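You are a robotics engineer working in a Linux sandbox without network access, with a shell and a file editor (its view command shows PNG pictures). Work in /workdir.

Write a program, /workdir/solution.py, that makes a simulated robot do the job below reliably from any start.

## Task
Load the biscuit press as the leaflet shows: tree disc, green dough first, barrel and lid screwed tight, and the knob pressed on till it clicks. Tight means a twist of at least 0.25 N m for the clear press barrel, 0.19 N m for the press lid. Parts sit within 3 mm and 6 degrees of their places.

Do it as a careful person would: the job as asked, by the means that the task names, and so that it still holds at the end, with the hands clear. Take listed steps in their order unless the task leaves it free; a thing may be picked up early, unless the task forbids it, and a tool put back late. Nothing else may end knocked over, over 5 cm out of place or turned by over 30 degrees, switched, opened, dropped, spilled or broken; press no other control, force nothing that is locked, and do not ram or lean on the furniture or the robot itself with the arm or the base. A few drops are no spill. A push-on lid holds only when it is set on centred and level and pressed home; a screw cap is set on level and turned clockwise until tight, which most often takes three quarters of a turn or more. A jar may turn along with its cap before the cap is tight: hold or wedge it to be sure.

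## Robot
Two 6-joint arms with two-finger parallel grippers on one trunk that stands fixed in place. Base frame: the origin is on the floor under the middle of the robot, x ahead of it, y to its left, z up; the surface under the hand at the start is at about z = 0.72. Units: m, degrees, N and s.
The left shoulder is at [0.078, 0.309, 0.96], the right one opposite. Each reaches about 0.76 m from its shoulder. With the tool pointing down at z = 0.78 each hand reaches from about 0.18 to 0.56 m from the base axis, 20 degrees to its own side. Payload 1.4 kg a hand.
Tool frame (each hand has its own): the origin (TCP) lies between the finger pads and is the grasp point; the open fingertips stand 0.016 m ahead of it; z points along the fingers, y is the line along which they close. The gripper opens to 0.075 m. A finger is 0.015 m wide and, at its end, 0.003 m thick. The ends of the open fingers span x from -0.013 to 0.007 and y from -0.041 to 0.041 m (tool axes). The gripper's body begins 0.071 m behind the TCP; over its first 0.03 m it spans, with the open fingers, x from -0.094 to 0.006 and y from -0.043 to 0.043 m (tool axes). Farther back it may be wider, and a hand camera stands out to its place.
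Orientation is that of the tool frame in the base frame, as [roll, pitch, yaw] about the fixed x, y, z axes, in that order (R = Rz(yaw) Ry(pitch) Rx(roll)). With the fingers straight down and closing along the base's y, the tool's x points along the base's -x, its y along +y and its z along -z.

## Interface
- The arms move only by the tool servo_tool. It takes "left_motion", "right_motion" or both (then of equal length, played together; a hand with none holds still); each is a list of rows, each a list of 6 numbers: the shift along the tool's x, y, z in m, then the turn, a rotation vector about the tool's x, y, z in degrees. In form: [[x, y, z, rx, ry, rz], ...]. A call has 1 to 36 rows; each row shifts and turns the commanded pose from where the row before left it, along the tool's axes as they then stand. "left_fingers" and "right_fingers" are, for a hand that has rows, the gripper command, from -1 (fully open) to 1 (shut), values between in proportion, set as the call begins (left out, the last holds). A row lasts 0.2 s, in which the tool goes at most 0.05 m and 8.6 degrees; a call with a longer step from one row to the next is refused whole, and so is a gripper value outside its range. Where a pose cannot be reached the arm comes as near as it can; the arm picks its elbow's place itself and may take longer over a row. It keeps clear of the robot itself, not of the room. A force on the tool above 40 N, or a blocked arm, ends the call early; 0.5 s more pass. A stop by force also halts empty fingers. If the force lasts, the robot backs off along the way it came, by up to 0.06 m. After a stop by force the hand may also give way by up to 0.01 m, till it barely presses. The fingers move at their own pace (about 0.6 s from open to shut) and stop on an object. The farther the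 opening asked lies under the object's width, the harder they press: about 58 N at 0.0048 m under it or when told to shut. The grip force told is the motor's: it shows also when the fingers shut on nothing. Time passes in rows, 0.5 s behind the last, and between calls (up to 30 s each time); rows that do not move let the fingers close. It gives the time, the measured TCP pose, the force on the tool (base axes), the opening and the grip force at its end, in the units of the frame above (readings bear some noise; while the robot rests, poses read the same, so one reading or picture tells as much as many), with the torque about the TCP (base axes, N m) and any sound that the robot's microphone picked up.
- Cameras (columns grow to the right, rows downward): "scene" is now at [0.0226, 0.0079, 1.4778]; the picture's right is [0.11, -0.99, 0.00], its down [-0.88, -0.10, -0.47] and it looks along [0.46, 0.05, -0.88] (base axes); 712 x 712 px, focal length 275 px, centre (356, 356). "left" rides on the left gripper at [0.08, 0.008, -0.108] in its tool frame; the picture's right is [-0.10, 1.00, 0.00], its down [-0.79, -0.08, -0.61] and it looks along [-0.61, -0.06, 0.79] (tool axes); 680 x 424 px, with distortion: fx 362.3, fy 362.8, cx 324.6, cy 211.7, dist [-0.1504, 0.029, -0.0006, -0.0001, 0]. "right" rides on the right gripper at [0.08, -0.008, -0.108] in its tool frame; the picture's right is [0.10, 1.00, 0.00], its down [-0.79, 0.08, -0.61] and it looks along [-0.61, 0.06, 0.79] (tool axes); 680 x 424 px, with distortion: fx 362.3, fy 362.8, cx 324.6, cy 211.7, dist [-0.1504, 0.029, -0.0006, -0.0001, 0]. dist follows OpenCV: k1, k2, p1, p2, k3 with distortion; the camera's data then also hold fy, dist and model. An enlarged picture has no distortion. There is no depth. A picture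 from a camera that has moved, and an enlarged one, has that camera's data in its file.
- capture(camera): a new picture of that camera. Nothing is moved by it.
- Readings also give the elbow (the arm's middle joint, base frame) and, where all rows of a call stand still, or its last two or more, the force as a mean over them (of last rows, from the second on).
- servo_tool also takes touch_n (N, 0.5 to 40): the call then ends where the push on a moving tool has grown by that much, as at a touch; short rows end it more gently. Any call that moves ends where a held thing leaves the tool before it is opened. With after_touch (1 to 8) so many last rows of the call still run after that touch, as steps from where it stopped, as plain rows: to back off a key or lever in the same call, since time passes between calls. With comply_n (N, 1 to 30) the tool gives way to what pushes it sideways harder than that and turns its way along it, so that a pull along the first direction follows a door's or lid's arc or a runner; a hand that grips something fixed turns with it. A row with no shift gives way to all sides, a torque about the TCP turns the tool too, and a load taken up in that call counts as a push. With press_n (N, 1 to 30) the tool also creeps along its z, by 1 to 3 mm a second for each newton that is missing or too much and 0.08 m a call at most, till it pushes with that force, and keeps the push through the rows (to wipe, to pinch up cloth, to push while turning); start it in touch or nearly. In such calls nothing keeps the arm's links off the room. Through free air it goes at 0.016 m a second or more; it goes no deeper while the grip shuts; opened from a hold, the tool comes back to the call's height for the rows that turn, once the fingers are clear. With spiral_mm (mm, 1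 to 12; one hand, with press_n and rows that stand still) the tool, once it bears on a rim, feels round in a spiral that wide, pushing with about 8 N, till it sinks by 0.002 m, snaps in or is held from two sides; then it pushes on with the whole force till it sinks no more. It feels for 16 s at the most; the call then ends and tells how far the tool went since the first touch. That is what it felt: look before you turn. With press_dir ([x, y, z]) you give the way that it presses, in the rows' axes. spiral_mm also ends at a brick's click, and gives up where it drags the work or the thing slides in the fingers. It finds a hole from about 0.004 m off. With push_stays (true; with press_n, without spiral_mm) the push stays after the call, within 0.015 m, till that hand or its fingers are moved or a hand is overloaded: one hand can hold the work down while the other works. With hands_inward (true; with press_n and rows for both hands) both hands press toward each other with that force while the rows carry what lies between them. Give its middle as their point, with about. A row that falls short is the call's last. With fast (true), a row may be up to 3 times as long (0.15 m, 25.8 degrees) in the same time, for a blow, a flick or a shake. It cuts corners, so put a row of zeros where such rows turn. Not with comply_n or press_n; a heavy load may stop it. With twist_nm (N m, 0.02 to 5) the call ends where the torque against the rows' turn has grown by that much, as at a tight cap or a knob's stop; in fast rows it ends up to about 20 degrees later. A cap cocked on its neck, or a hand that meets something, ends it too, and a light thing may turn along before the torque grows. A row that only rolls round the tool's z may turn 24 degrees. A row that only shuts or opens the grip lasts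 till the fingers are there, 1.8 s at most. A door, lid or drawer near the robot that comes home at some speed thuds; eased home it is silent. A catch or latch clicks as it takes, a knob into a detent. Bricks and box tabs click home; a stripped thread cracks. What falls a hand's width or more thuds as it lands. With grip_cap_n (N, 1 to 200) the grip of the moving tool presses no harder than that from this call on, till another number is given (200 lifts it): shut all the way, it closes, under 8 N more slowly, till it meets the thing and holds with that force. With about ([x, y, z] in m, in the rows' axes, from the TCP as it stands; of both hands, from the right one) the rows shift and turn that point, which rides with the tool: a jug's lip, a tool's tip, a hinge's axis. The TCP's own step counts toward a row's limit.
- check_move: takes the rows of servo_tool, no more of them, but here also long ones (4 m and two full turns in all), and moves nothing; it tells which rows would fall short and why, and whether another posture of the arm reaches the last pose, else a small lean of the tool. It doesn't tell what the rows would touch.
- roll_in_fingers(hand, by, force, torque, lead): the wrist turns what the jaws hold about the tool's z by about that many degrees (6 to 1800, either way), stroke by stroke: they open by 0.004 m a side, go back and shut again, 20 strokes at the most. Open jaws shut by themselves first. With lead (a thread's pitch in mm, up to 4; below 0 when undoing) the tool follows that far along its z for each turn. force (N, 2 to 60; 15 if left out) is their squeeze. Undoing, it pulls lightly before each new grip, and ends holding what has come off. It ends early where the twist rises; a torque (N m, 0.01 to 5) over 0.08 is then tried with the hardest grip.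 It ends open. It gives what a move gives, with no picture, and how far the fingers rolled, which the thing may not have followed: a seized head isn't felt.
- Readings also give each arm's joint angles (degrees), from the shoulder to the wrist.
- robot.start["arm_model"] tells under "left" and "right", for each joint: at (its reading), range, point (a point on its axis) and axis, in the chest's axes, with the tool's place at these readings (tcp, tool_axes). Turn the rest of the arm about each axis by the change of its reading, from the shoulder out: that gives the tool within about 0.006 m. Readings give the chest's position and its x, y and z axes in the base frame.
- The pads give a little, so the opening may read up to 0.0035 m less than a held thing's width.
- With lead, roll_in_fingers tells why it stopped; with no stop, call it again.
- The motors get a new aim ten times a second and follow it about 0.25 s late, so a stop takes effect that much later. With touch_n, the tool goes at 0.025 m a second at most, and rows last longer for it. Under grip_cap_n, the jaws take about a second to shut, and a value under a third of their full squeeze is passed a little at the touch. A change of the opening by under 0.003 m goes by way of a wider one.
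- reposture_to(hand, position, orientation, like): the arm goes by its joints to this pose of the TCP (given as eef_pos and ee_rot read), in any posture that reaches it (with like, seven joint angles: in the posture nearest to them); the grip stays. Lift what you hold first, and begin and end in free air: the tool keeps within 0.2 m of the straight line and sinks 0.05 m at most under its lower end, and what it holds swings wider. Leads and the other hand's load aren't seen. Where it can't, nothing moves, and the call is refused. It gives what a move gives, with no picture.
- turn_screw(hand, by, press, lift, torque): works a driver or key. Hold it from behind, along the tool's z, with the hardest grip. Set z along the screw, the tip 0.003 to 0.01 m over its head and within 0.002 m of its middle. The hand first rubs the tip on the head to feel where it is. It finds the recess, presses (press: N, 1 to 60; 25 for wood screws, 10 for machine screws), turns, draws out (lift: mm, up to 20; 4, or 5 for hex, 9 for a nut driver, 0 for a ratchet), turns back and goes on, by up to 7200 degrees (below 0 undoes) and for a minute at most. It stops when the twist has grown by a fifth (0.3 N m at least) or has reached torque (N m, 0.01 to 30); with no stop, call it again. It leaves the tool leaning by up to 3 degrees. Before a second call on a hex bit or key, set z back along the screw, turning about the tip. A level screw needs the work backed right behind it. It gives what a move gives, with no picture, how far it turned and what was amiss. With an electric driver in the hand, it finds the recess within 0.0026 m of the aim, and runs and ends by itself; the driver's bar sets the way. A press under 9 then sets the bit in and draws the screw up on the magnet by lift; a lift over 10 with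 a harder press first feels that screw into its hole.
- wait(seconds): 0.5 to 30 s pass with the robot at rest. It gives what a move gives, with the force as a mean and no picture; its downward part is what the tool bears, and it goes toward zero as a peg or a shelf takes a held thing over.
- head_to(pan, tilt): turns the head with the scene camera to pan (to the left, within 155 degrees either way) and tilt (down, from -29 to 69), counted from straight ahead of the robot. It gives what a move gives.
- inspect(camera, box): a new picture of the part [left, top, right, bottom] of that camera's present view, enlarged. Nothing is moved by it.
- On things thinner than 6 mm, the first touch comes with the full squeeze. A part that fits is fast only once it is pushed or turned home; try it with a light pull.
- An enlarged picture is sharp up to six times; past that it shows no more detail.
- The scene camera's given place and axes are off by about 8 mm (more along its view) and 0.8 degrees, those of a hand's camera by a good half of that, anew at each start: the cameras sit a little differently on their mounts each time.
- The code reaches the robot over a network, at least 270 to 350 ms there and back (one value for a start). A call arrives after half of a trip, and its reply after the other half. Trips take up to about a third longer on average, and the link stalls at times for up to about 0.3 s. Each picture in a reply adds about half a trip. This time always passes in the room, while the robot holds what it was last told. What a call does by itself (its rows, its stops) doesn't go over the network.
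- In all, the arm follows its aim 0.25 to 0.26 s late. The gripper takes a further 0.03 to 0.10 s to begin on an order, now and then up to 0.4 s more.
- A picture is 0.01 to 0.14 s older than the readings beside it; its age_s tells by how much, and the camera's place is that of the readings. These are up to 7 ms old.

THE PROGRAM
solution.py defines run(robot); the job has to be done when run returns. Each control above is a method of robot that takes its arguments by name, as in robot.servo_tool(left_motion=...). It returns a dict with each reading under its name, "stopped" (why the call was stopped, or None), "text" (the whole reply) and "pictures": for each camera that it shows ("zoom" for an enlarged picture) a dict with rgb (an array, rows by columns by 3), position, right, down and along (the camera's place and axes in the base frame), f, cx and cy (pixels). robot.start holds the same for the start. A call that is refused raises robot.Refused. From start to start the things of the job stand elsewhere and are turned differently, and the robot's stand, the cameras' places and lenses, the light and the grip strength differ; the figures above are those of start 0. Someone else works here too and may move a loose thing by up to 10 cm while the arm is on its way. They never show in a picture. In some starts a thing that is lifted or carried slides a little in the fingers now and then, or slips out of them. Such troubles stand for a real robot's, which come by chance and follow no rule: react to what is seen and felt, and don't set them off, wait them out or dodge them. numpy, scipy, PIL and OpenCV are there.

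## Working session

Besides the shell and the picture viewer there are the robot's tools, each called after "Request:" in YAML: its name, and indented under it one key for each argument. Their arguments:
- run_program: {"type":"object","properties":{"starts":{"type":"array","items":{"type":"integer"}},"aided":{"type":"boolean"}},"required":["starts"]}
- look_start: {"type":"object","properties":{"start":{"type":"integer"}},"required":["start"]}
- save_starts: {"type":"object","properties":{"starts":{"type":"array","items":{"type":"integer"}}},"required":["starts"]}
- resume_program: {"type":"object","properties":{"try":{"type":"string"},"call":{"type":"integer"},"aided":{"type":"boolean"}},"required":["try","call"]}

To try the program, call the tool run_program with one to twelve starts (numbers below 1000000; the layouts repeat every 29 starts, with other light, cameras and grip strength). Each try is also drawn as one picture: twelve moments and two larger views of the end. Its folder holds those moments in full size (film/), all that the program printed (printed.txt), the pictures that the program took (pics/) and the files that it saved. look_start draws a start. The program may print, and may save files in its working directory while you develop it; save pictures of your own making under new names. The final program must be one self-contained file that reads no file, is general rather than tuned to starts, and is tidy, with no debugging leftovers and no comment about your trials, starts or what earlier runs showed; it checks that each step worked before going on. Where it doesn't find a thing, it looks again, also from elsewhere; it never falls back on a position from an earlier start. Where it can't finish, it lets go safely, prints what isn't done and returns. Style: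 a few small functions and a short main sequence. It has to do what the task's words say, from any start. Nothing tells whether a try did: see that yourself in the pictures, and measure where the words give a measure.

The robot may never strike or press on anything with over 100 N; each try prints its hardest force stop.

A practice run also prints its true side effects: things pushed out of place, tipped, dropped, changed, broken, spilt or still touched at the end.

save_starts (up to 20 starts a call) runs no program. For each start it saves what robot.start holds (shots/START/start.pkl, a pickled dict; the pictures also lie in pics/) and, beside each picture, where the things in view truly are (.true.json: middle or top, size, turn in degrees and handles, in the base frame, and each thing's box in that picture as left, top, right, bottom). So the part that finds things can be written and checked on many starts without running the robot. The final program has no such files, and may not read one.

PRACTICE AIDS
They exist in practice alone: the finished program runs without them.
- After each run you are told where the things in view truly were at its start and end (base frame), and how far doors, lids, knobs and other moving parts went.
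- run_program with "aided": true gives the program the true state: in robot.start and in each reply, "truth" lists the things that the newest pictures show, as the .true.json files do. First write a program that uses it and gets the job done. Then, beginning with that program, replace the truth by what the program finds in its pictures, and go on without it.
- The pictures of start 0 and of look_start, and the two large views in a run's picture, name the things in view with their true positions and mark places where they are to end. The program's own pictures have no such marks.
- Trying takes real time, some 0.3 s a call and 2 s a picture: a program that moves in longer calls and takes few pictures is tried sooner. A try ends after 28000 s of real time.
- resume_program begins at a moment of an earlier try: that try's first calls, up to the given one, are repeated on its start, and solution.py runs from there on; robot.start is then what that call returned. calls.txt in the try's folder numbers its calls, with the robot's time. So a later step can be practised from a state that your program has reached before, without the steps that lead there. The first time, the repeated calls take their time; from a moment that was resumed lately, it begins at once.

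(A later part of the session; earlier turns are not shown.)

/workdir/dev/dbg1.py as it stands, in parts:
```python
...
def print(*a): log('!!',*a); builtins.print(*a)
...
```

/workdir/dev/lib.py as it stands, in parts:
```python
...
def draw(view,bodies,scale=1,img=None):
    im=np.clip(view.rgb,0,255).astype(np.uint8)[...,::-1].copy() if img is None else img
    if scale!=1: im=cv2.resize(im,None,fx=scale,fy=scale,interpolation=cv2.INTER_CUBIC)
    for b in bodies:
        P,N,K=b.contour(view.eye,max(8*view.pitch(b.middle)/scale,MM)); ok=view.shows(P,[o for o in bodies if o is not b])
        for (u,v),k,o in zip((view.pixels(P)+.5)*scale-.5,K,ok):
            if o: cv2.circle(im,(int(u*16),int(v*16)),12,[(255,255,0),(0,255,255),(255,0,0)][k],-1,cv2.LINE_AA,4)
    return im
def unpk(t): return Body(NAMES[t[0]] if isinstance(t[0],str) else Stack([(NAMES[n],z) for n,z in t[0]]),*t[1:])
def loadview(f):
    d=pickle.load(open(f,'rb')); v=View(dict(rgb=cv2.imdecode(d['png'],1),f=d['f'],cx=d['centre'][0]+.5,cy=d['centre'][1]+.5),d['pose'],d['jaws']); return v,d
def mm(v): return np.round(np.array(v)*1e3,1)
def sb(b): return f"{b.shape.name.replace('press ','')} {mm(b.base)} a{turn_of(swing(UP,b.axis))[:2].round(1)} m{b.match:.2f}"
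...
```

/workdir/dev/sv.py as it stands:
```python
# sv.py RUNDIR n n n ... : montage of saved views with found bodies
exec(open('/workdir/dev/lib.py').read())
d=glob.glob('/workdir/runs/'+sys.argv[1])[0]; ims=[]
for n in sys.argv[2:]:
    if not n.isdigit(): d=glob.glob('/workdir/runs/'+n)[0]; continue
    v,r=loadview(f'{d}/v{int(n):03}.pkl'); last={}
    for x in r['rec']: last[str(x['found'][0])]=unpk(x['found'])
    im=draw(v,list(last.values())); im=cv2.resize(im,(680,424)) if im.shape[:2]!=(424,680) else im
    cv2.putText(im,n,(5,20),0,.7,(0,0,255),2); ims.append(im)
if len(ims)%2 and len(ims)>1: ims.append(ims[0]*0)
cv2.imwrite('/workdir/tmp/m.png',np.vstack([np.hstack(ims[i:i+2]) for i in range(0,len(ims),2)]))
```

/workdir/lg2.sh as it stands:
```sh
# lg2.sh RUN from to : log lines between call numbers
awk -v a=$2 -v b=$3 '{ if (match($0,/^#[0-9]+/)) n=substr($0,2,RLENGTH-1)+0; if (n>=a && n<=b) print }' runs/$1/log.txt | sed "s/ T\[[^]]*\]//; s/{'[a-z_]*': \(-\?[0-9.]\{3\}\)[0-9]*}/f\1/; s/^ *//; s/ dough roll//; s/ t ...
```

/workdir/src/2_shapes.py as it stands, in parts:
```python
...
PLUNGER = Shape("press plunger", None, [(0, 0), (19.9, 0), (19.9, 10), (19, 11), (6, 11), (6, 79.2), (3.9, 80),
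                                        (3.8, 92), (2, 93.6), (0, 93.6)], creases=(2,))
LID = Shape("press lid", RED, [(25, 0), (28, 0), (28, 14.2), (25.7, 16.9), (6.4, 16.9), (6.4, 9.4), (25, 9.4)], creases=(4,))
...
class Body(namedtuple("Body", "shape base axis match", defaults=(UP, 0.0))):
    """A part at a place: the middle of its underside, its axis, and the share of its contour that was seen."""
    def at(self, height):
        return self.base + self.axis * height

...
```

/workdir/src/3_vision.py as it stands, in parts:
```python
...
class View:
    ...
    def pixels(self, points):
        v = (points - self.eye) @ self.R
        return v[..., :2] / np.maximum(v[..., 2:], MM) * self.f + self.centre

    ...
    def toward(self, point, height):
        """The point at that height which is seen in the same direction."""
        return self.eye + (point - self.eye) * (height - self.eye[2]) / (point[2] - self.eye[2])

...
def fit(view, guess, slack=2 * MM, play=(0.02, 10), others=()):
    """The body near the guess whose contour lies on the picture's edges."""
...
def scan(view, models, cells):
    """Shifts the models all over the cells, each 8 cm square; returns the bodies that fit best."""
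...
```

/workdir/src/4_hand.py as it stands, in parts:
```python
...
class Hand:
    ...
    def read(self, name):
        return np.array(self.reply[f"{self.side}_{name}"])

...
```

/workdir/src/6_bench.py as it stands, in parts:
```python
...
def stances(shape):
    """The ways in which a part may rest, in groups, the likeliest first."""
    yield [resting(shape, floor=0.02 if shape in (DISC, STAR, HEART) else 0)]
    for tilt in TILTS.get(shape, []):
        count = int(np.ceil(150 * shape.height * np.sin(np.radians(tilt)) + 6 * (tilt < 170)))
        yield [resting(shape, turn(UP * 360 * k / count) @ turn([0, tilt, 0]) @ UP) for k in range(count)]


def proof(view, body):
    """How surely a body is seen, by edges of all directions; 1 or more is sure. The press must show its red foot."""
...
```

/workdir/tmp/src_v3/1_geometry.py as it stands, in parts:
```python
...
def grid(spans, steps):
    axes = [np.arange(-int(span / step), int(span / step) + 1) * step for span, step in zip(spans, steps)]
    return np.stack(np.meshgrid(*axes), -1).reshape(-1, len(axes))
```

Request:
resume_program:
  try: "038_start1"
  call: 601
  aided: true

```text
start 1: the program ran to its end; ended at 2548 s after 1252 calls; force stops 0; side effects: none; picture: runs/039_start1/film.png
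truly, at the start (base frame, m): biscuit press foot middle [0.413, 0.009, 0.733], turned -49.0 degrees; tree disc middle [0.365, 0.343, 0.741], turned -101.0 degrees; green dough roll middle [0.68, 0.175, 0.737], turned -79.0 degrees; press plunger middle [0.506, 0.097, 0.767], turned 123.0 degrees; clear press barrel middle [0.536, -0.056, 0.769], turned -134.0 degrees; press lid middle [0.47, 0.177, 0.728], turned 81.0 degrees; plunger knob middle [0.274, -0.21, 0.733], turned 170.0 degrees; star disc middle [0.349, 0.265, 0.741], turned -101.0 degrees; disc holder middle [0.365, 0.343, 0.73], turned -11.0 degrees; heart disc middle [0.381, 0.422, 0.741], turned -101.0 degrees; dough board middle [0.56, 0.31, 0.724], turned 0.0 degrees
truly, at the end (base frame, m): 
load press lid: the press lid does not go in
load press lid: the press lid does not go in
load press lid: the press lid does not go in
load press lid: the press lid does not go in
load press lid: the press lid does not go in
load press lid: the press lid does not go in
load press lid: the press lid does not go in
load press lid: the press lid does not go in
load press lid: the press lid does not go in
load press lid: the press lid does not go in
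not done: load press lid, tighten press lid, load plunger knob
```

```bash
cd /workdir; python3 dev/sm.py 039; grep -E "LIKE|view[0-9]" runs/039_start1/log.txt | cut -c1-170
```

```text
039_start1 | plu l105down | plu l50down | plu l15 x4 z85.5 | lid l15 x32 
   !!@223 the lid does not go in l15 x33 
   !!@353 the lid does not go in l15 x28 
   !!@451 the lid does not go in l15 x32 
   !!@573 the lid does not go in l15 x29 
   !!@678 the lid does not go in l15 x34 
   !!@805 the lid does not go in l15 x32 
   !!@921 the lid does not go in l15 x28 
   !!@1023 the lid does not go in l15 x26 
   !!@1118 the lid does not go in l15 x33 
   !!@1240 the lid does not go in l15down 
   !!@1252 load lid, tighten lid, load knob real 2545 cpu 329
   view1@38
   view2@41
   view3@46
```

```bash
cd /workdir && awk '/== fetch press lid/{c++} c==1' runs/039_start1/log.txt | grep -E "see@.*lid|OFF|pass_rim" | head -24 | cut -c1-110; grep -o "|lid[^|]*" runs/039_start1/log.txt | tail -1; n=$(awk '/== fetch press lid/{c++} c==1' runs/039_start1/log.txt | grep -o "see@[0-9]*" | uniq | head -3 | cut -c5-); python3 dev/sv.py 039_start1 $n; sh lg2.sh 039_start1 26 47 170 | grep -v "^#4\|^#3[3-9]"
```

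```text
   see@109 lid [414.9 243.5 721.4] a[0.3 1.] m0.67 d [0.2 0.3 2.3]
   see@109 lid [414.9 243.5 721.4] a[0.3 1.] m0.67 d [-0. 0. 0.]
   see@112 lid [415.8 242.9 721.8] a[-0.4 1.7] m0.66 d [-0.6 -0.1 0.3]
   see@119 lid [378.1 96.5 929.3] a[0.1 -0.6] m0.57 d [0.3 -0.3 -0.5]
   see@122 lid [343.9 -0.4 913.6] a[0. -0.3] m0.55 d [-0. 0.1 0.1]
   OFF [0.7 1.1 193.9] tilt 0.3
== pass_rim [169. 1.6 6.]
   see@128 lid [343.3 -1.9 892.8] a[-0.4 -0.1] m0.58 d [0. -0.2 -0.2]
   OFF [-0.6 -0.4 173.2] tilt 0.2
   see@131 lid [345.1 -3.2 887.7] a[-0.7 -0.6] m0.56 d [0. 0. 0.]
   OFF [1.1 -2.4 168.4] tilt 0.9
   see@134 lid [344.6 -2.2 892.6] a[-0.3 -0.2] m0.55 d [-0. 0.1 0.1]
   OFF [0.6 -1.7 173.1] tilt 0.3
   see@136 lid [343.2 0.1 891.1] a[-0.1 0.1] m0.56 d [0. -0. -0.]
   OFF [-1.3 0.5 171.4] tilt 0.2
   see@139 lid [345.7 -3.1 887.6] a[-1. -0.4] m0.58 d [0. -0. -0.]
   OFF [0.9 -2.6 168.4] tilt 0.9
   see@142 lid [345.5 -2.9 895.1] a[-0.8 -0.1] m0.54 d [-0. 0. 0.1]
   OFF [1. -2.3 175.7] tilt 0.5
   see@148 lid [343.5 -0.2 892.5] a[-0.5 -0.2] m0.56 d [0. -0.1 -0.1]
   OFF [-0.8 0.9 172.6] tilt 0.2
   see@151 lid [343.7 0.3 881.2] a[-0.1 0.] m0.60 d [-0. 0.1 0.1]
   OFF [-0.7 1. 161.8] tilt 0.0
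== pass_rim [155. 1. 8.]
|lid [420, 135, 729] y148.0 t179
#28 l [405.3 126.6 743.4] F[0 0 7] w10.8 g59 |plunger [412, 119, 733] y-129.0 t102
#29 l [405.2 127.6 744.6] F[0 0 0] w10.8 g59 
#30 l [405.5 127.1 744.2] F[-1 0 0] w75.0 g0 f-1.0 |plunger [411, 120, 732] y-128.0 t100
#32 l [313.2 511.7 967.6] F[2 2 1] w75.0 g0 f-1.0 
view1@38
view2@41
view3@46
survey@46 foot143 lid120 knob143 star149 heart141 plunger111
GRIP l 0 s-inf
GRIP l 55 s44
GRIP r 65 s-inf
== fetch press plunger
```

View /workdir/tmp/m.png

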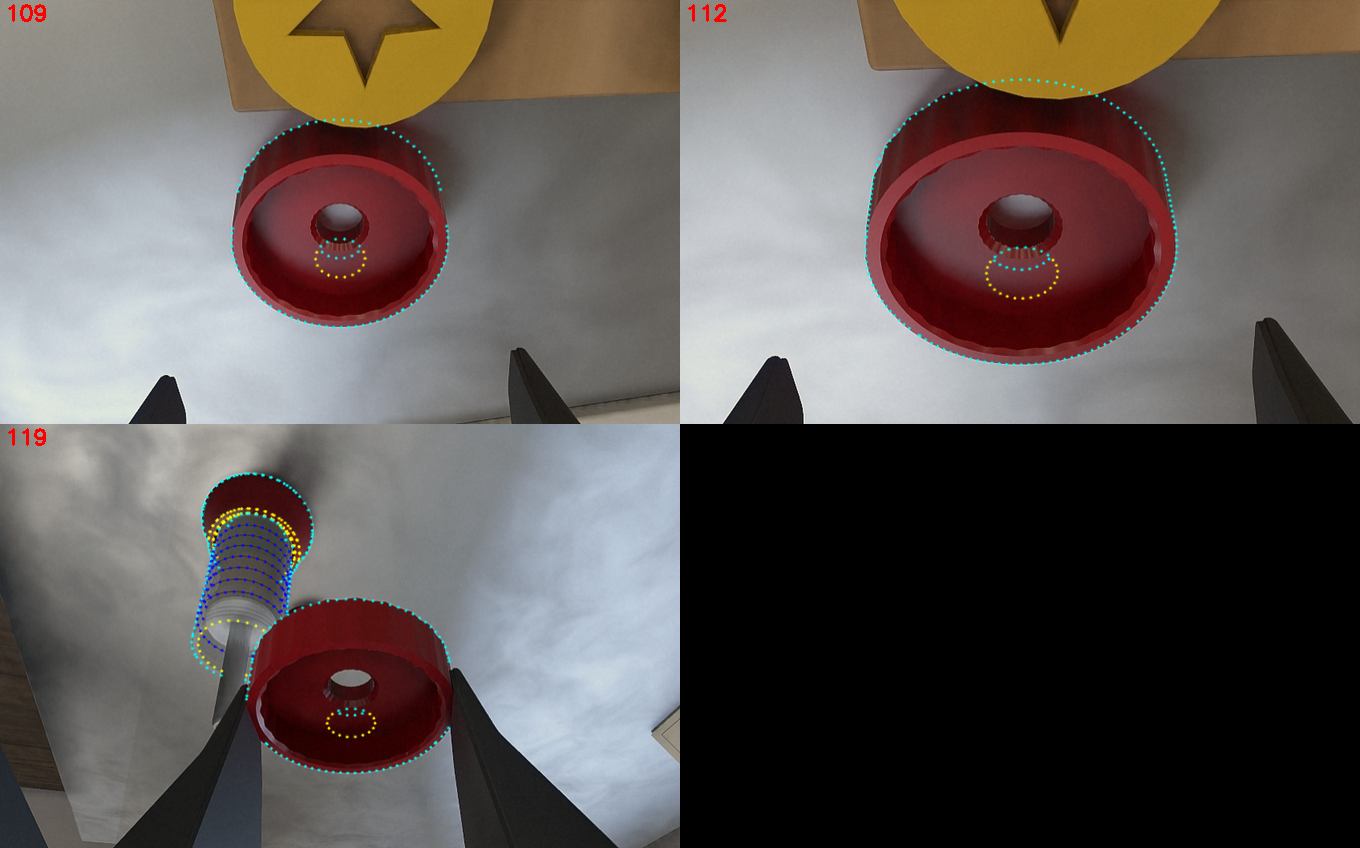

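```bash
cd /workdir && cat > dev/t20.py <<'E'
exec(open('/workdir/dev/lib.py').read())
ims=[]
v,r=loadview('runs/039_start1/v109.pkl'); body=unpk(r['rec'][0]['found']); print(sb(body),proof(v,body))
for models in stances(LID):
    for b in scan(v,models,[body.middle-models[0].middle])[:1]: print(sb(b),proof(v,b))
f=Body(LID,body.at(LID.height),-body.axis); f=fit(v,f); print(sb(f),proof(v,f)); ims.append(draw(v,[f]))
v,r=loadview('runs/039_start1/v046.pkl'); c=np.array([.411,.120,.72])
bs=scan(v,list(stances(PLUNGER))[1],c+grid([.08,.08,0],[.08,.08,1]))
for b in sorted(bs,key=lambda b:-proof(v,b))[:4]: print(sb(b),mm(v.toward(b.middle,.732)),round(proof(v,b),2))
b=max(bs,key=lambda b:proof(v,b)); u,w=(v.pixels(c)*3).astype(int); ims.append(draw(v,[b],3)[w-212:w+212,u-250:u+250])
cv2.imwrite('tmp/m.png',np.hstack(ims))
E
python3 dev/t20.py
```

```text
lid [414.9 243.5 721.4] a[0.3 1. ] m0.67 1.0888678167254877
lid [414.9 243.5 721.4] a[0.2 0.5] m0.65 1.0804647399825469
lid [415.1 243.4 735.5] a[-113.1  139.7] m0.74 1.1433490630985572
plunger [360.5   7.4 735.8] a[ -1.4 106.7] m0.48 [400.4   7.9 732. ] 0.85
plunger [459.3 107.7 719.2] a[-47.5 -90.2] m0.71 [407.4 125.2 732. ] 0.81
plunger [459.4 107.7 719. ] a[-47.5 -90.2] m0.71 [407.4 125.2 732. ] 0.81
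plunger [360.9   5.9 740.9] a[-44.7  92.6] m0.43 [401.3  25.6 732. ] 0.76Traceback (most recent call last):
  File "/workdir/dev/t20.py", line 11, in <module>
    cv2.imwrite('tmp/m.png',np.hstack(ims))
                            ~~~~~~~~~^^^^^
    return _nx.concatenate(arrs, 1, dtype=dtype, casting=casting)
           ~~~~~~~~~~~~~~~^^^^^^^^^^^^^^^^^^^^^^^^^^^^^^^^^^^^^^^
ValueError: all the input array dimensions except for the concatenation axis must match exactly, but along dimension 0, the array at index 0 has size 423 and the array at index 1 has size 424
```

View /workdir/tmp/m.png

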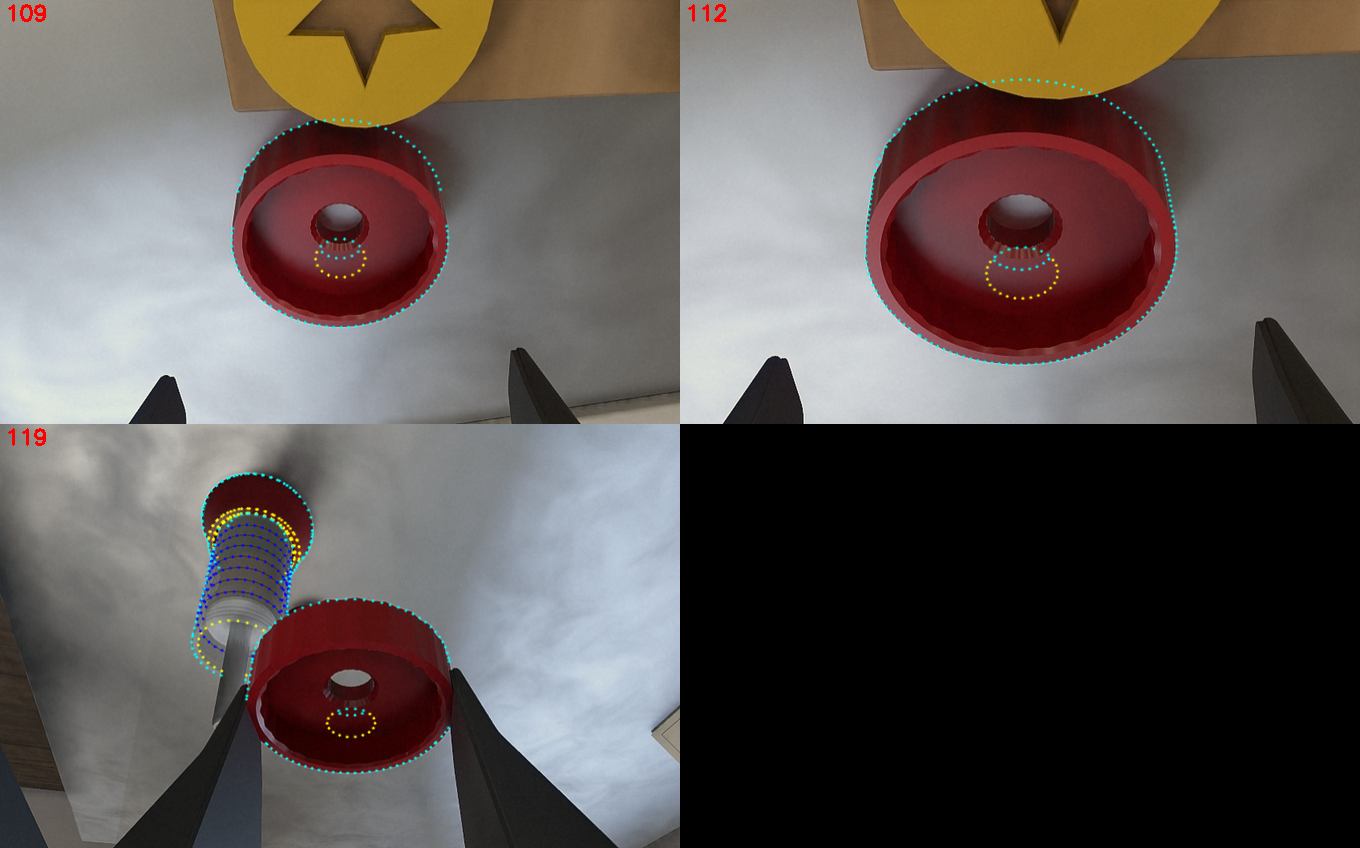

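```bash
cd /workdir; ls; wc -l src/*.py; ls runs | tail -20
```

```text
__pycache__
dev
go.sh
lg.sh
lg2.sh
mk.sh
mkx.sh
pics
runs
shots
sm.sh
solution.py
src
start0
tmp
   83 src/1_geometry.py
  134 src/2_shapes.py
  209 src/3_vision.py
  214 src/4_hand.py
  127 src/5_plan.py
  194 src/6_bench.py
  345 src/7_job.py
 1306 total
034_start4
034_start5
034_start6
035_start10
035_start11
035_start12
035_start13
035_start14
035_start7
035_start8
035_start9
036_start1
036_start11
036_start2
036_start3
036_start5
036_start8
037_start1
038_start1
039_start1
```

```bash
cd /workdir; cat src/1_geometry.py src/2_shapes.py src/3_vision.py
```

```text
"""Loads the biscuit press: tree disc, barrel, green dough, cream dough, plunger, lid, knob.

All parts are solids of revolution. They are found by fitting their outlines to enlarged pictures: first
from the head, then from the hand, which sees the part it holds and the place it goes to in one picture.
Lengths are in m and angles in degrees; a pose is a pair (position, rotation matrix) in the base frame.
"""
import re
from collections import namedtuple

import cv2
import numpy as np
from scipy.spatial.transform import Rotation

TABLE = 0.72
UP = np.array([0.0, 0.0, 1.0])
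MM = 0.001


class Trouble(Exception):
    """A step did not work."""


# ---------------------------------------------------------------- geometry

def norm(v):
    return np.linalg.norm(v, axis=-1)


def unit(v):
    return v / np.maximum(norm(v), 1e-12)[..., None]


def turn(vector):
    return Rotation.from_rotvec(np.array(vector, float), degrees=True).as_matrix()


def turn_of(R):
    return Rotation.from_matrix(R).as_rotvec(degrees=True)


def angle(a, b):
    return np.degrees(np.arctan2(norm(np.cross(a, b)), a @ b))


def swing(a, b):
    """The smallest rotation that takes direction a to direction b."""
    return turn(unit(np.cross(a, b) + [1e-12, 0, 0]) * angle(a, b))


def flat(v):
    return v * [1, 1, 0]


def heading(v):
    return np.degrees(np.arctan2(v[1], v[0]))


def facing(yaw, lean=0.0):
    """The tool pointing down with its jaws level, then leaning so that it points toward yaw."""
    return turn([0, 0, yaw]) @ turn([0, 180 - lean, 0])


def chain(outer, inner):
    return outer[0] + outer[1] @ inner[0], outer[1] @ inner[1]


def camera_pose(picture):
    axes = np.array([picture["right"], picture["down"], picture["along"]]).T
    return np.array(picture["position"]), Rotation.from_matrix(axes).as_matrix()


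def between(start, end, step, degrees=8.0):
    """Evenly spaced poses after start, up to end."""
    shift, twist = end[0] - start[0], turn_of(start[1].T @ end[1])
    n = int(np.ceil(max(norm(shift) / step, norm(twist) / degrees, 1)))
    return [(start[0] + shift * k / n, start[1] @ turn(twist * k / n)) for k in range(1, n + 1)]


def grid(spans, steps):
    axes = [np.arange(-int(span / step), int(span / step) + 1) * step for span, step in zip(spans, steps)]
    return np.stack(np.meshgrid(*axes), -1).reshape(-1, len(axes))


# ---------------------------------------------------------------- the parts

OUTLINE, CREASE, RING = range(3)
RED, GREEN, CREAM = (0, 16, 0.42, 1), (120, 45, 0.22, 1), (41, 13, 0.2, 0.68)   # hue, its spread, saturation
YELLOW, PINK, REDDISH = (46, 14, 0.55, 1), (338, 22, 0.2, 0.62), (2, 11, 0.28, 1)


class Shape:
    """A solid of revolution: its half section as (radius, height) in mm, its sharp corners and printed rings."""

    def __init__(self, name, colour, section, creases=(), rings=()):
        self.name, self.colour, self.creases = name, colour, creases
        self.section, self.rings = np.array(section) * MM, np.array(rings) * MM
        self.radius, self.height = self.section.max(0)

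    def radius_at(self, height):
        """The greatest radius from that height up."""
        return self.section[self.section[:, 1] >= min(height, self.height - 3 * MM), 0].max()

    def hit(self, eye, points):
        """For each point, the least t at which eye + t (point - eye) meets the surface."""
        (r0, z0), (r1, z1) = self.section.T, np.roll(self.section, -1, 0).T
        d = (points - eye)[..., None]
        across, toward, off = d[:, 0] ** 2 + d[:, 1] ** 2, d[:, 0] * eye[0] + d[:, 1] * eye[1], eye[:2] @ eye[:2]
        with np.errstate(all="ignore"):
            t = (z0 - eye[2]) / d[:, 2]
            r = np.sqrt(across * t * t + 2 * toward * t + off)
            first = np.where((z0 == z1) & ((r - r0) * (r - r1) <= 0) & (t > 0), t, np.inf)
            slope = (r1 - r0) / (z1 - z0)
            r_eye, r_step = r0 + slope * (eye[2] - z0), slope * d[:, 2]
            a, b, c = across - r_step ** 2, toward - r_eye * r_step, off - r_eye ** 2
            for sign in (-1, 1):
                t = (sign * np.sqrt(b * b - a * c) - b) / a
                z = eye[2] + t * d[:, 2]
                first = np.where(((z - z0) * (z - z1) <= 0) & (t > 0) & (r0 + r1 > 0), np.minimum(first, t), first)
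        return first.min(1)

    def lines(self, eye, spacing):
        """Rows of (radius, height, bearing, radial and upward run, corner number): all that may be a contour."""
        near, rows = np.arctan2(eye[1], eye[0]), []
        for i, (r, z) in enumerate([*self.section, *[(self.radius + 0.07 * MM, z) for z in self.rings]]):
            n = int(2 * np.pi * r / spacing)
            rows += [(r, z, near + 2 * np.pi * (k + 0.5) / n, 0, 0, i) for k in range(n)]
        for (r, z), (dr, dz) in zip(self.section, np.roll(self.section, -1, 0) - self.section):
            graze = (r + dr / dz * (eye[2] - z)) / norm(eye[:2]) if dz and r + dr / 2 else 1
            n = round(np.hypot(dr, dz) / spacing) if abs(graze) < 1 else 0
            rows += [(r + dr * (k + 0.5) / n, z + dz * (k + 0.5) / n, near + side * np.arccos(graze), dr, dz, -1)
                     for side in (-1, 1) for k in range(n)]
        return np.array(rows)

    def contour(self, eye, spacing):
        """The contour seen from eye, in the part's frame: points, outward normals and kinds."""
        r, z, bearing, dr, dz, corner = self.lines(eye, spacing).T
        c, s = np.cos(bearing), np.sin(bearing)
        points = np.c_[r * c, r * s, z]
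        along = np.where((corner >= 0)[:, None], np.c_[-s, c, dz], np.c_[dr * c, dr * s, dz])
        normals, distance = unit(np.cross(along, points - eye)), norm(points - eye)
        ahead, behind = self.hit(eye, points + normals * 3e-5), self.hit(eye, points - normals * 3e-5)
        normals[behind > ahead] *= -1
        front, back = (np.minimum(ahead, behind) - 1) * distance, (np.maximum(ahead, behind) - 1) * distance
        crease = np.isin(corner, self.creases) & (back > -0.2 * MM)
        kinds = np.where(corner >= len(self.section), RING, np.where(np.isinf(back), OUTLINE, CREASE))
        keep = (kinds == RING) | (abs(front) < 2 * MM) & (crease | (back > 4 * MM))
        return points[keep], normals[keep], kinds[keep]

    def hides(self, eye, points):
        return (self.hit(eye, points) < 0.997) & (len(self.rings) == 0)


class Stack:
    """Parts on one axis, given as (shape, height of its underside), seen as one."""

    def __init__(self, parts):
        self.rings = np.concatenate([shape.rings + z for shape, z in parts])
        self.name, self.colour, self.parts = "press", None if len(self.rings) else RED, parts
        self.radius, self.height = np.max([(shape.radius, z + shape.height) for shape, z in parts], 0)

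    def radius_at(self, height):
        return max(shape.radius_at(height - z) for shape, z in self.parts if height < z + shape.height + MM)

    def contour(self, eye, spacing):
        pieces = [(z, *shape.contour(eye - z * UP, spacing)) for shape, z in self.parts if shape in (FOOT, BARREL, LID)]
        points, normals, kinds = (np.concatenate(c) for c in zip(*[(p + z * UP, n, k) for z, p, n, k in pieces]))
        nearer = points + unit(eye - points) * 2 * MM
        keep = ~np.any([shape.hides(eye - z * UP, nearer - z * UP) for shape, z in self.parts], 0)
        return points[keep], normals[keep], kinds[keep]

    def hides(self, eye, points):
        return np.any([shape.hit(eye - z * UP, points - z * UP) < 0.997 for shape, z in self.parts], 0)


DISC_SECTION = [(0, 0), (23.5, 0), (23.5, 2.5), (0, 2.5)]
ROLL_SECTION = [(0, 0), (17.3, 0), (18.4, 1.1), (18.75, 17), (18.5, 31.8), (17.8, 33.1), (16.5, 33.8), (0, 33.8)]
FOOT = Shape("press foot", RED, [(33, 0), (35.8, 0), (35.9, 3), (28.45, 12), (28.45, 25.8), (25.5, 25.8),
                                 (24.5, 24.8), (24.5, 14), (19, 14), (19, 8), (26, 8)], creases=(4, 5))
DISC, STAR, HEART = (Shape(name + " disc", colour, DISC_SECTION)
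                     for name, colour in (("tree", GREEN), ("star", YELLOW), ("heart", PINK)))
BARREL = Shape("press barrel", None, [(20.5, 0.8), (23.3, 0), (23.8, 1), (23.8, 97), (23.3, 97.8), (20.5, 97)],
               creases=(5,), rings=range(19, 80, 10))
ROLLS = GREEN_ROLL, CREAM_ROLL = [Shape(name + " dough roll", colour, ROLL_SECTION)
                                  for name, colour in (("green", GREEN), ("cream", CREAM))]
PLUNGER = Shape("press plunger", None, [(0, 0), (19.9, 0), (19.9, 10), (19, 11), (6, 11), (6, 79.2), (3.9, 80),
                                        (3.8, 92), (2, 93.6), (0, 93.6)], creases=(2,))
LID = Shape("press lid", RED, [(25, 0), (28, 0), (28, 14.2), (25.7, 16.9), (6.4, 16.9), (6.4, 9.4), (25, 9.4)], creases=(4,))
KNOB = Shape("plunger knob", RED, [(4.3, 0), (13, 0), (14.3, 11), (19, 13.5), (19, 21), (13.7, 25.2), (0, 25.5),
                                   (0, 12), (4.3, 12)], creases=(1, 4))


class Body(namedtuple("Body", "shape base axis match", defaults=(UP, 0.0))):
    """A part at a place: the middle of its underside, its axis, and the share of its contour that was seen."""

    def at(self, height):
        return self.base + self.axis * height

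    @property
    def middle(self):
        return self.at(self.shape.height / 2)

    def carried(self, pose):
        return self._replace(base=pose[0] + pose[1] @ self.base, axis=pose[1] @ self.axis)

    def seen_from(self, pose):
        return self._replace(base=(self.base - pose[0]) @ pose[1], axis=self.axis @ pose[1])

    def contour(self, eye, spacing):
        R = swing(UP, self.axis)
        points, normals, kinds = self.shape.contour((eye - self.base) @ R, spacing)
        return points @ R.T + self.base, normals @ R.T, kinds

    def hides(self, eye, points):
        R = swing(UP, self.axis)
        return self.shape.hides((eye - self.base) @ R, (points - self.base) @ R)


# ---------------------------------------------------------------- seeing

FINGER_FACES = np.array([(1, 0, 0, 7.7), (0, 0, 1, 16.7), (-1, 0, 0.79, 19.5), (0, -1, 0, 0.5), (0, 1, 0.2, 6.6)])


def balanced(rgb):
    """The picture without the colour cast that its greyest pixels show."""
    some = rgb[::7, ::7].reshape(-1, 3) + 1.0
    some = some[(some.min(1) > 0.7 * some.max(1)) & (some.min(1) > 60) & (some.max(1) < 250)]
    cast = np.median(some / some.mean(1, keepdims=True), 0) if len(some) > 200 else 1
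    return np.float32(rgb / cast)


class View:
    """An enlarged picture and the pose of its camera. `jaws` gives the tool's pose and opening, if it is in view."""

    def __init__(self, picture, pose, jaws=None):
        self.rgb = balanced(picture["rgb"])
        self.f, self.centre = picture["f"], np.array([picture["cx"], picture["cy"]]) - 0.5
        self.eye, self.R = pose
        self.size = np.array(self.rgb.shape[1::-1])
        self.jaws, self.maps = jaws, {}

    def pixels(self, points):
        v = (points - self.eye) @ self.R
        return v[..., :2] / np.maximum(v[..., 2:], MM) * self.f + self.centre

    def pitch(self, point):
        """The length that one pixel covers at a point."""
        return max((point - self.eye) @ self.R[:, 2], 0.05) / self.f

    def toward(self, point, height):
        """The point at that height which is seen in the same direction."""
        return self.eye + (point - self.eye) * (height - self.eye[2]) / (point[2] - self.eye[2])

    def behind_fingers(self, points):
        (p, R, width), hidden = self.jaws, False
        limits = FINGER_FACES[:, 3] * MM + FINGER_FACES[:, 1] * width / 2
        for faces in (FINGER_FACES[:, :3] @ R.T, FINGER_FACES[:, :3] * [1, -1, 1] @ R.T):
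            rate = (points - self.eye) @ faces.T
            t = (limits - faces @ (self.eye - p)) / (rate + 1e-12)
            hidden |= np.where(rate < 0, t, 0).max(1) < np.minimum(np.where(rate >= 0, t, 1).min(1), 1)
        return hidden

    def shows(self, points, others=()):
        uv = self.pixels(points)
        seen = ((uv > 4) & (uv < self.size - 5)).all(-1)
        if self.jaws:
            seen &= ~self.behind_fingers(points)
        for other in others:
            seen &= ~other.hides(self.eye, points)
        return seen

    def coloured(self, colour):
        if colour not in self.maps:
            hue, spread, least, most = colour
            h, s, v = cv2.split(cv2.cvtColor(cv2.GaussianBlur(self.rgb, (0, 0), 0.8), cv2.COLOR_RGB2HSV))
            self.maps[colour] = np.float32((abs((h - hue + 180) % 360 - 180) < spread) & (s > least) & (s <= most) & (v > 25))
        return self.maps[colour]

    def grain(self, colour, blur):
        """Per pixel, the direction of edges and lines as (cos, sin) of the doubled angle, fading where there are none."""
        if (colour, blur) not in self.maps:
            image = self.coloured(colour) if colour else np.log(self.rgb[..., 1] + 30)
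            image = cv2.GaussianBlur(image, (0, 0), 0.7)
            gx, gy = cv2.Sobel(image, -1, 1, 0), cv2.Sobel(image, -1, 0, 1)
            tensor = cv2.GaussianBlur(np.dstack([gx * gx - gy * gy, 2 * gx * gy, gx * gx + gy * gy]), (0, 0), 0.7)
            floor = 2.0 if colour else 3 * np.median(tensor[..., 2]) + 1e-3
            self.maps[colour, blur] = cv2.GaussianBlur(tensor[..., :2] / (tensor[..., 2:] + floor), (0, 0), blur)
        return self.maps[colour, blur]

    def busy(self, colour):
        """Per pixel, whether that colour or, with none, a good many edges are close by."""
        if colour:
            return cv2.dilate(self.coloured(colour), np.ones((41, 41)))
        return np.float32(cv2.blur(norm(self.grain(None, 1.0)), (41, 41)) > 0.15)

    def bare(self):
        """Per pixel, whether it is as light, grey and even as the table top."""
        rgb = cv2.GaussianBlur(self.rgb, (0, 0), 1.2) + 10
        even = norm(cv2.morphologyEx(np.log(rgb), cv2.MORPH_GRADIENT, np.ones((4, 4)))) < 0.2
        return np.float32(even & (rgb.min(2) > 0.72 * rgb.max(2)) & (rgb.mean(2) > 0.58 * np.median(rgb)))


def sample(image, uv):
    return cv2.remap(image, uv.astype(np.float32), None, cv2.INTER_LINEAR)


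def agreement(view, contour, shifts, colour, blur):
    """How well a contour runs along the picture's edges after each of the shifts, from -1 to 1."""
    points, normals, kinds = contour
    n = unit(view.pixels(points + normals * 1e-4) - view.pixels(points))
    doubled, scores = np.c_[n[:, 0] ** 2 - n[:, 1] ** 2, 2 * n[:, 0] * n[:, 1]], []
    for some in np.array_split(shifts, len(shifts) // 2000 + 1):
        uv = view.pixels(points + some[:, None])
        score = np.einsum("ijk,jk->i", sample(view.grain(colour, blur), uv), doubled) / len(points)
        scores.append(score * sample(view.coloured(colour), uv - n * (2 + 2 * blur)).mean(1) if colour else score)
    return np.concatenate(scores)


def search(view, guess, shifts, step, others=()):
    """The guess, moved by the best of the shifts."""
    points, normals, kinds = guess.contour(view.eye, 4 * MM if guess.shape is BARREL else 2 * MM)
    keep = view.shows(points, others) & ((kinds == OUTLINE) | (guess.shape.colour is None))
    if keep.sum() < 15:
        return guess._replace(match=0.0)
    blur = max(0.5, round(step / view.pitch(guess.middle)) / 2)
    scores = agreement(view, (points[keep], normals[keep], kinds[keep]), shifts, guess.shape.colour, blur)
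    return guess._replace(base=guess.base + shifts[scores.argmax()], match=scores.max())


def edge_offsets(view, uv, n, rings, reach):
    """Along each normal: how many pixels off the clearest edge (or dark line) lies, and how clear it is."""
    steps = np.arange(-np.ceil(reach) - 3, np.ceil(reach) + 3.1, 0.5)
    across = uv[:, None] + steps[:, None] * n[:, None]
    strip = np.mean([sample(view.rgb, across + k * n[:, None, ::-1] * [1, -1]) for k in (-1.5, -0.5, 0.5, 1.5)], 0)
    grey = strip[..., 1] + strip[..., 2]
    line = np.minimum(grey[:, :-10], grey[:, 10:]) / 2 + (grey[:, :-10] + grey[:, 10:]) / 4 - grey[:, 5:-5]
    clear = np.where(rings[:, None], line, norm(strip[:, 7:-3] - strip[:, 3:-7]))
    before, peak, after, steps = clear[:, :-2], clear[:, 1:-1], clear[:, 2:], steps[6:-6]
    peaks = np.maximum(peak, 0) * ((peak >= before) & (peak >= after))
    best = np.arange(len(uv)), np.argmax(np.sqrt(peaks) * np.exp(-0.5 * (steps / reach) ** 2), 1)
    fine = (before - after)[best] / np.minimum((before + after - 2 * peak)[best], -1e-6)
    return steps[best[1]] + 0.25 * np.clip(fine, -1, 1), peaks[best]


def snap(view, contour, pivot, reach, play, tilted):
    """The small shift and turn about pivot that lay a contour on the picture's edges, and the share that fits.

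    play gives how far the result may stray (m, degrees); tilted is the turn already used up."""
    points, normals, kinds = contour
    uv = view.pixels(points)
    n = (view.pixels(points + normals * 1e-4) - uv) / 1e-4
    offsets, clear = edge_offsets(view, uv, unit(n), kinds == RING, reach)
    J = np.c_[normals, np.radians(np.cross(points - pivot, normals))] * norm(n)[:, None]
    prior, x = np.repeat(2 / np.array(play), 3) ** 2, np.zeros(6)
    for scale in np.geomspace(reach, max(reach / 5, 0.4), 8):
        w = clear ** 2 / (clear ** 2 + 50) / (1 + ((offsets - J @ x) / scale) ** 2) ** 2
        x = np.linalg.solve((J.T * w) @ J + np.diag(prior), (J.T * w) @ offsets - prior * np.r_[0, 0, 0, tilted])
    return x[:3], x[3:], np.mean((abs(offsets - J @ x) < np.maximum(0.7, 0.2 * MM * norm(n))) & (clear > 4))


def fit(view, guess, slack=2 * MM, play=(0.02, 10), others=()):
    """The body near the guess whose contour lies on the picture's edges."""
    body, pitch = guess, view.pitch(guess.middle)
    for reach in np.geomspace(max(slack / pitch, 3), 2, 6):
        contour = body.contour(view.eye, max(3 * pitch, MM))
        keep = view.shows(contour[0], others)
        if keep.sum() < 15:
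            return guess._replace(match=0.0)
        tilted = turn_of(swing(guess.axis, body.axis))
        shift, twist, match = snap(view, [c[keep] for c in contour], body.middle, reach, play, tilted)
        axis = turn(twist) @ body.axis
        body = Body(body.shape, body.middle + shift - axis * body.shape.height / 2, axis, match)
    return body


def refine(view, guess, slack, play, others=()):
    """Like fit, but not misled by printed rings, which also fit one ring higher or lower."""
    found = [fit(view, guess, slack, play, others)]
    if len(guess.shape.rings):
        found += [fit(view, found[0]._replace(base=found[0].at(k * 10 * MM)), MM, play, others) for k in (-1, 1)]
    return best(found)


def best(bodies):
    return max(bodies, key=lambda body: body.match)


def locate(view, guess, spread, depth, others=()):
    """Finds a part up to `spread` beside the guess and up to `depth` before or behind it."""
    step = max(spread / 20, 0.6 * MM)
    shifts = grid([spread, spread, depth], [step, step, 4 * MM]) @ swing(UP, guess.middle - view.eye).T
    return refine(view, search(view, guess, shifts, step, others), 1.5 * MM + step, (0.02, 10), others)


def seek(view, guess, spread, others=()):
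    """Finds a part close to the guess or else up to `spread` and some degrees off it."""
    found = locate(view, guess, 0.008, 0.004, others)
    for tilt in sorted(grid([7, 7, 0], [7, 7, 1]) @ swing(UP, guess.axis).T, key=norm):
        if found.match < 0.6:
            found = best([found, locate(view, guess._replace(axis=turn(tilt) @ guess.axis), spread, spread / 2.5, others)])
    return found


def swivel(view, guess, span):
    """The guess, turned about the vertical within so many degrees and shifted a little, where it fits best."""
    axes, shifts = turn(np.linspace(-0.6, 0.6, 9)[:, None] * span * UP) @ guess.axis, grid([0.009, 0.009, 0], [MM, MM, 1])
    return best(search(view, Body(guess.shape, guess.middle - axis * guess.shape.height / 2, axis), shifts, MM) for axis in axes)


def scan(view, models, cells):
    """Shifts the models all over the cells, each 8 cm square; returns the bodies that fit best."""
    shape, shifts = models[0].shape, grid([0.04, 0.04, 0], [2 * MM, 2 * MM, 1])
    busy, rough = view.busy(shape.colour), []
    for guess in [model._replace(base=model.base + cell) for model in models for cell in cells]:
        some = shifts[sample(busy, view.pixels(guess.middle + shifts)[None])[0] > 0.5]
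        rough += [search(view, guess, some, 1.5 * MM)] if len(some) else []
    rough = sorted(rough, key=lambda body: -body.match)[:4 if shape.colour else 12]
    if len(models) > 1:
        rough = [swivel(view, body, 360 / len(models)) for body in rough]
    play = 0.015, 25 if shape in ROLLS or len(models) > 1 else 3
    found = [refine(view, body, 2 * MM, play) for body in rough if body.match > 0.2]
    for body in sorted(found, key=lambda body: -body.match)[:2 if len(shape.rings) else 0]:
        along = unit(view.toward(body.middle, body.base[2]) - body.base if len(models) < 2 else np.cross(body.axis, UP))
        found += [refine(view, body._replace(base=body.base + along * k * MM), 2 * MM, play) for k in (-18, -12, -6, 6, 12, 18)]
    return found
```

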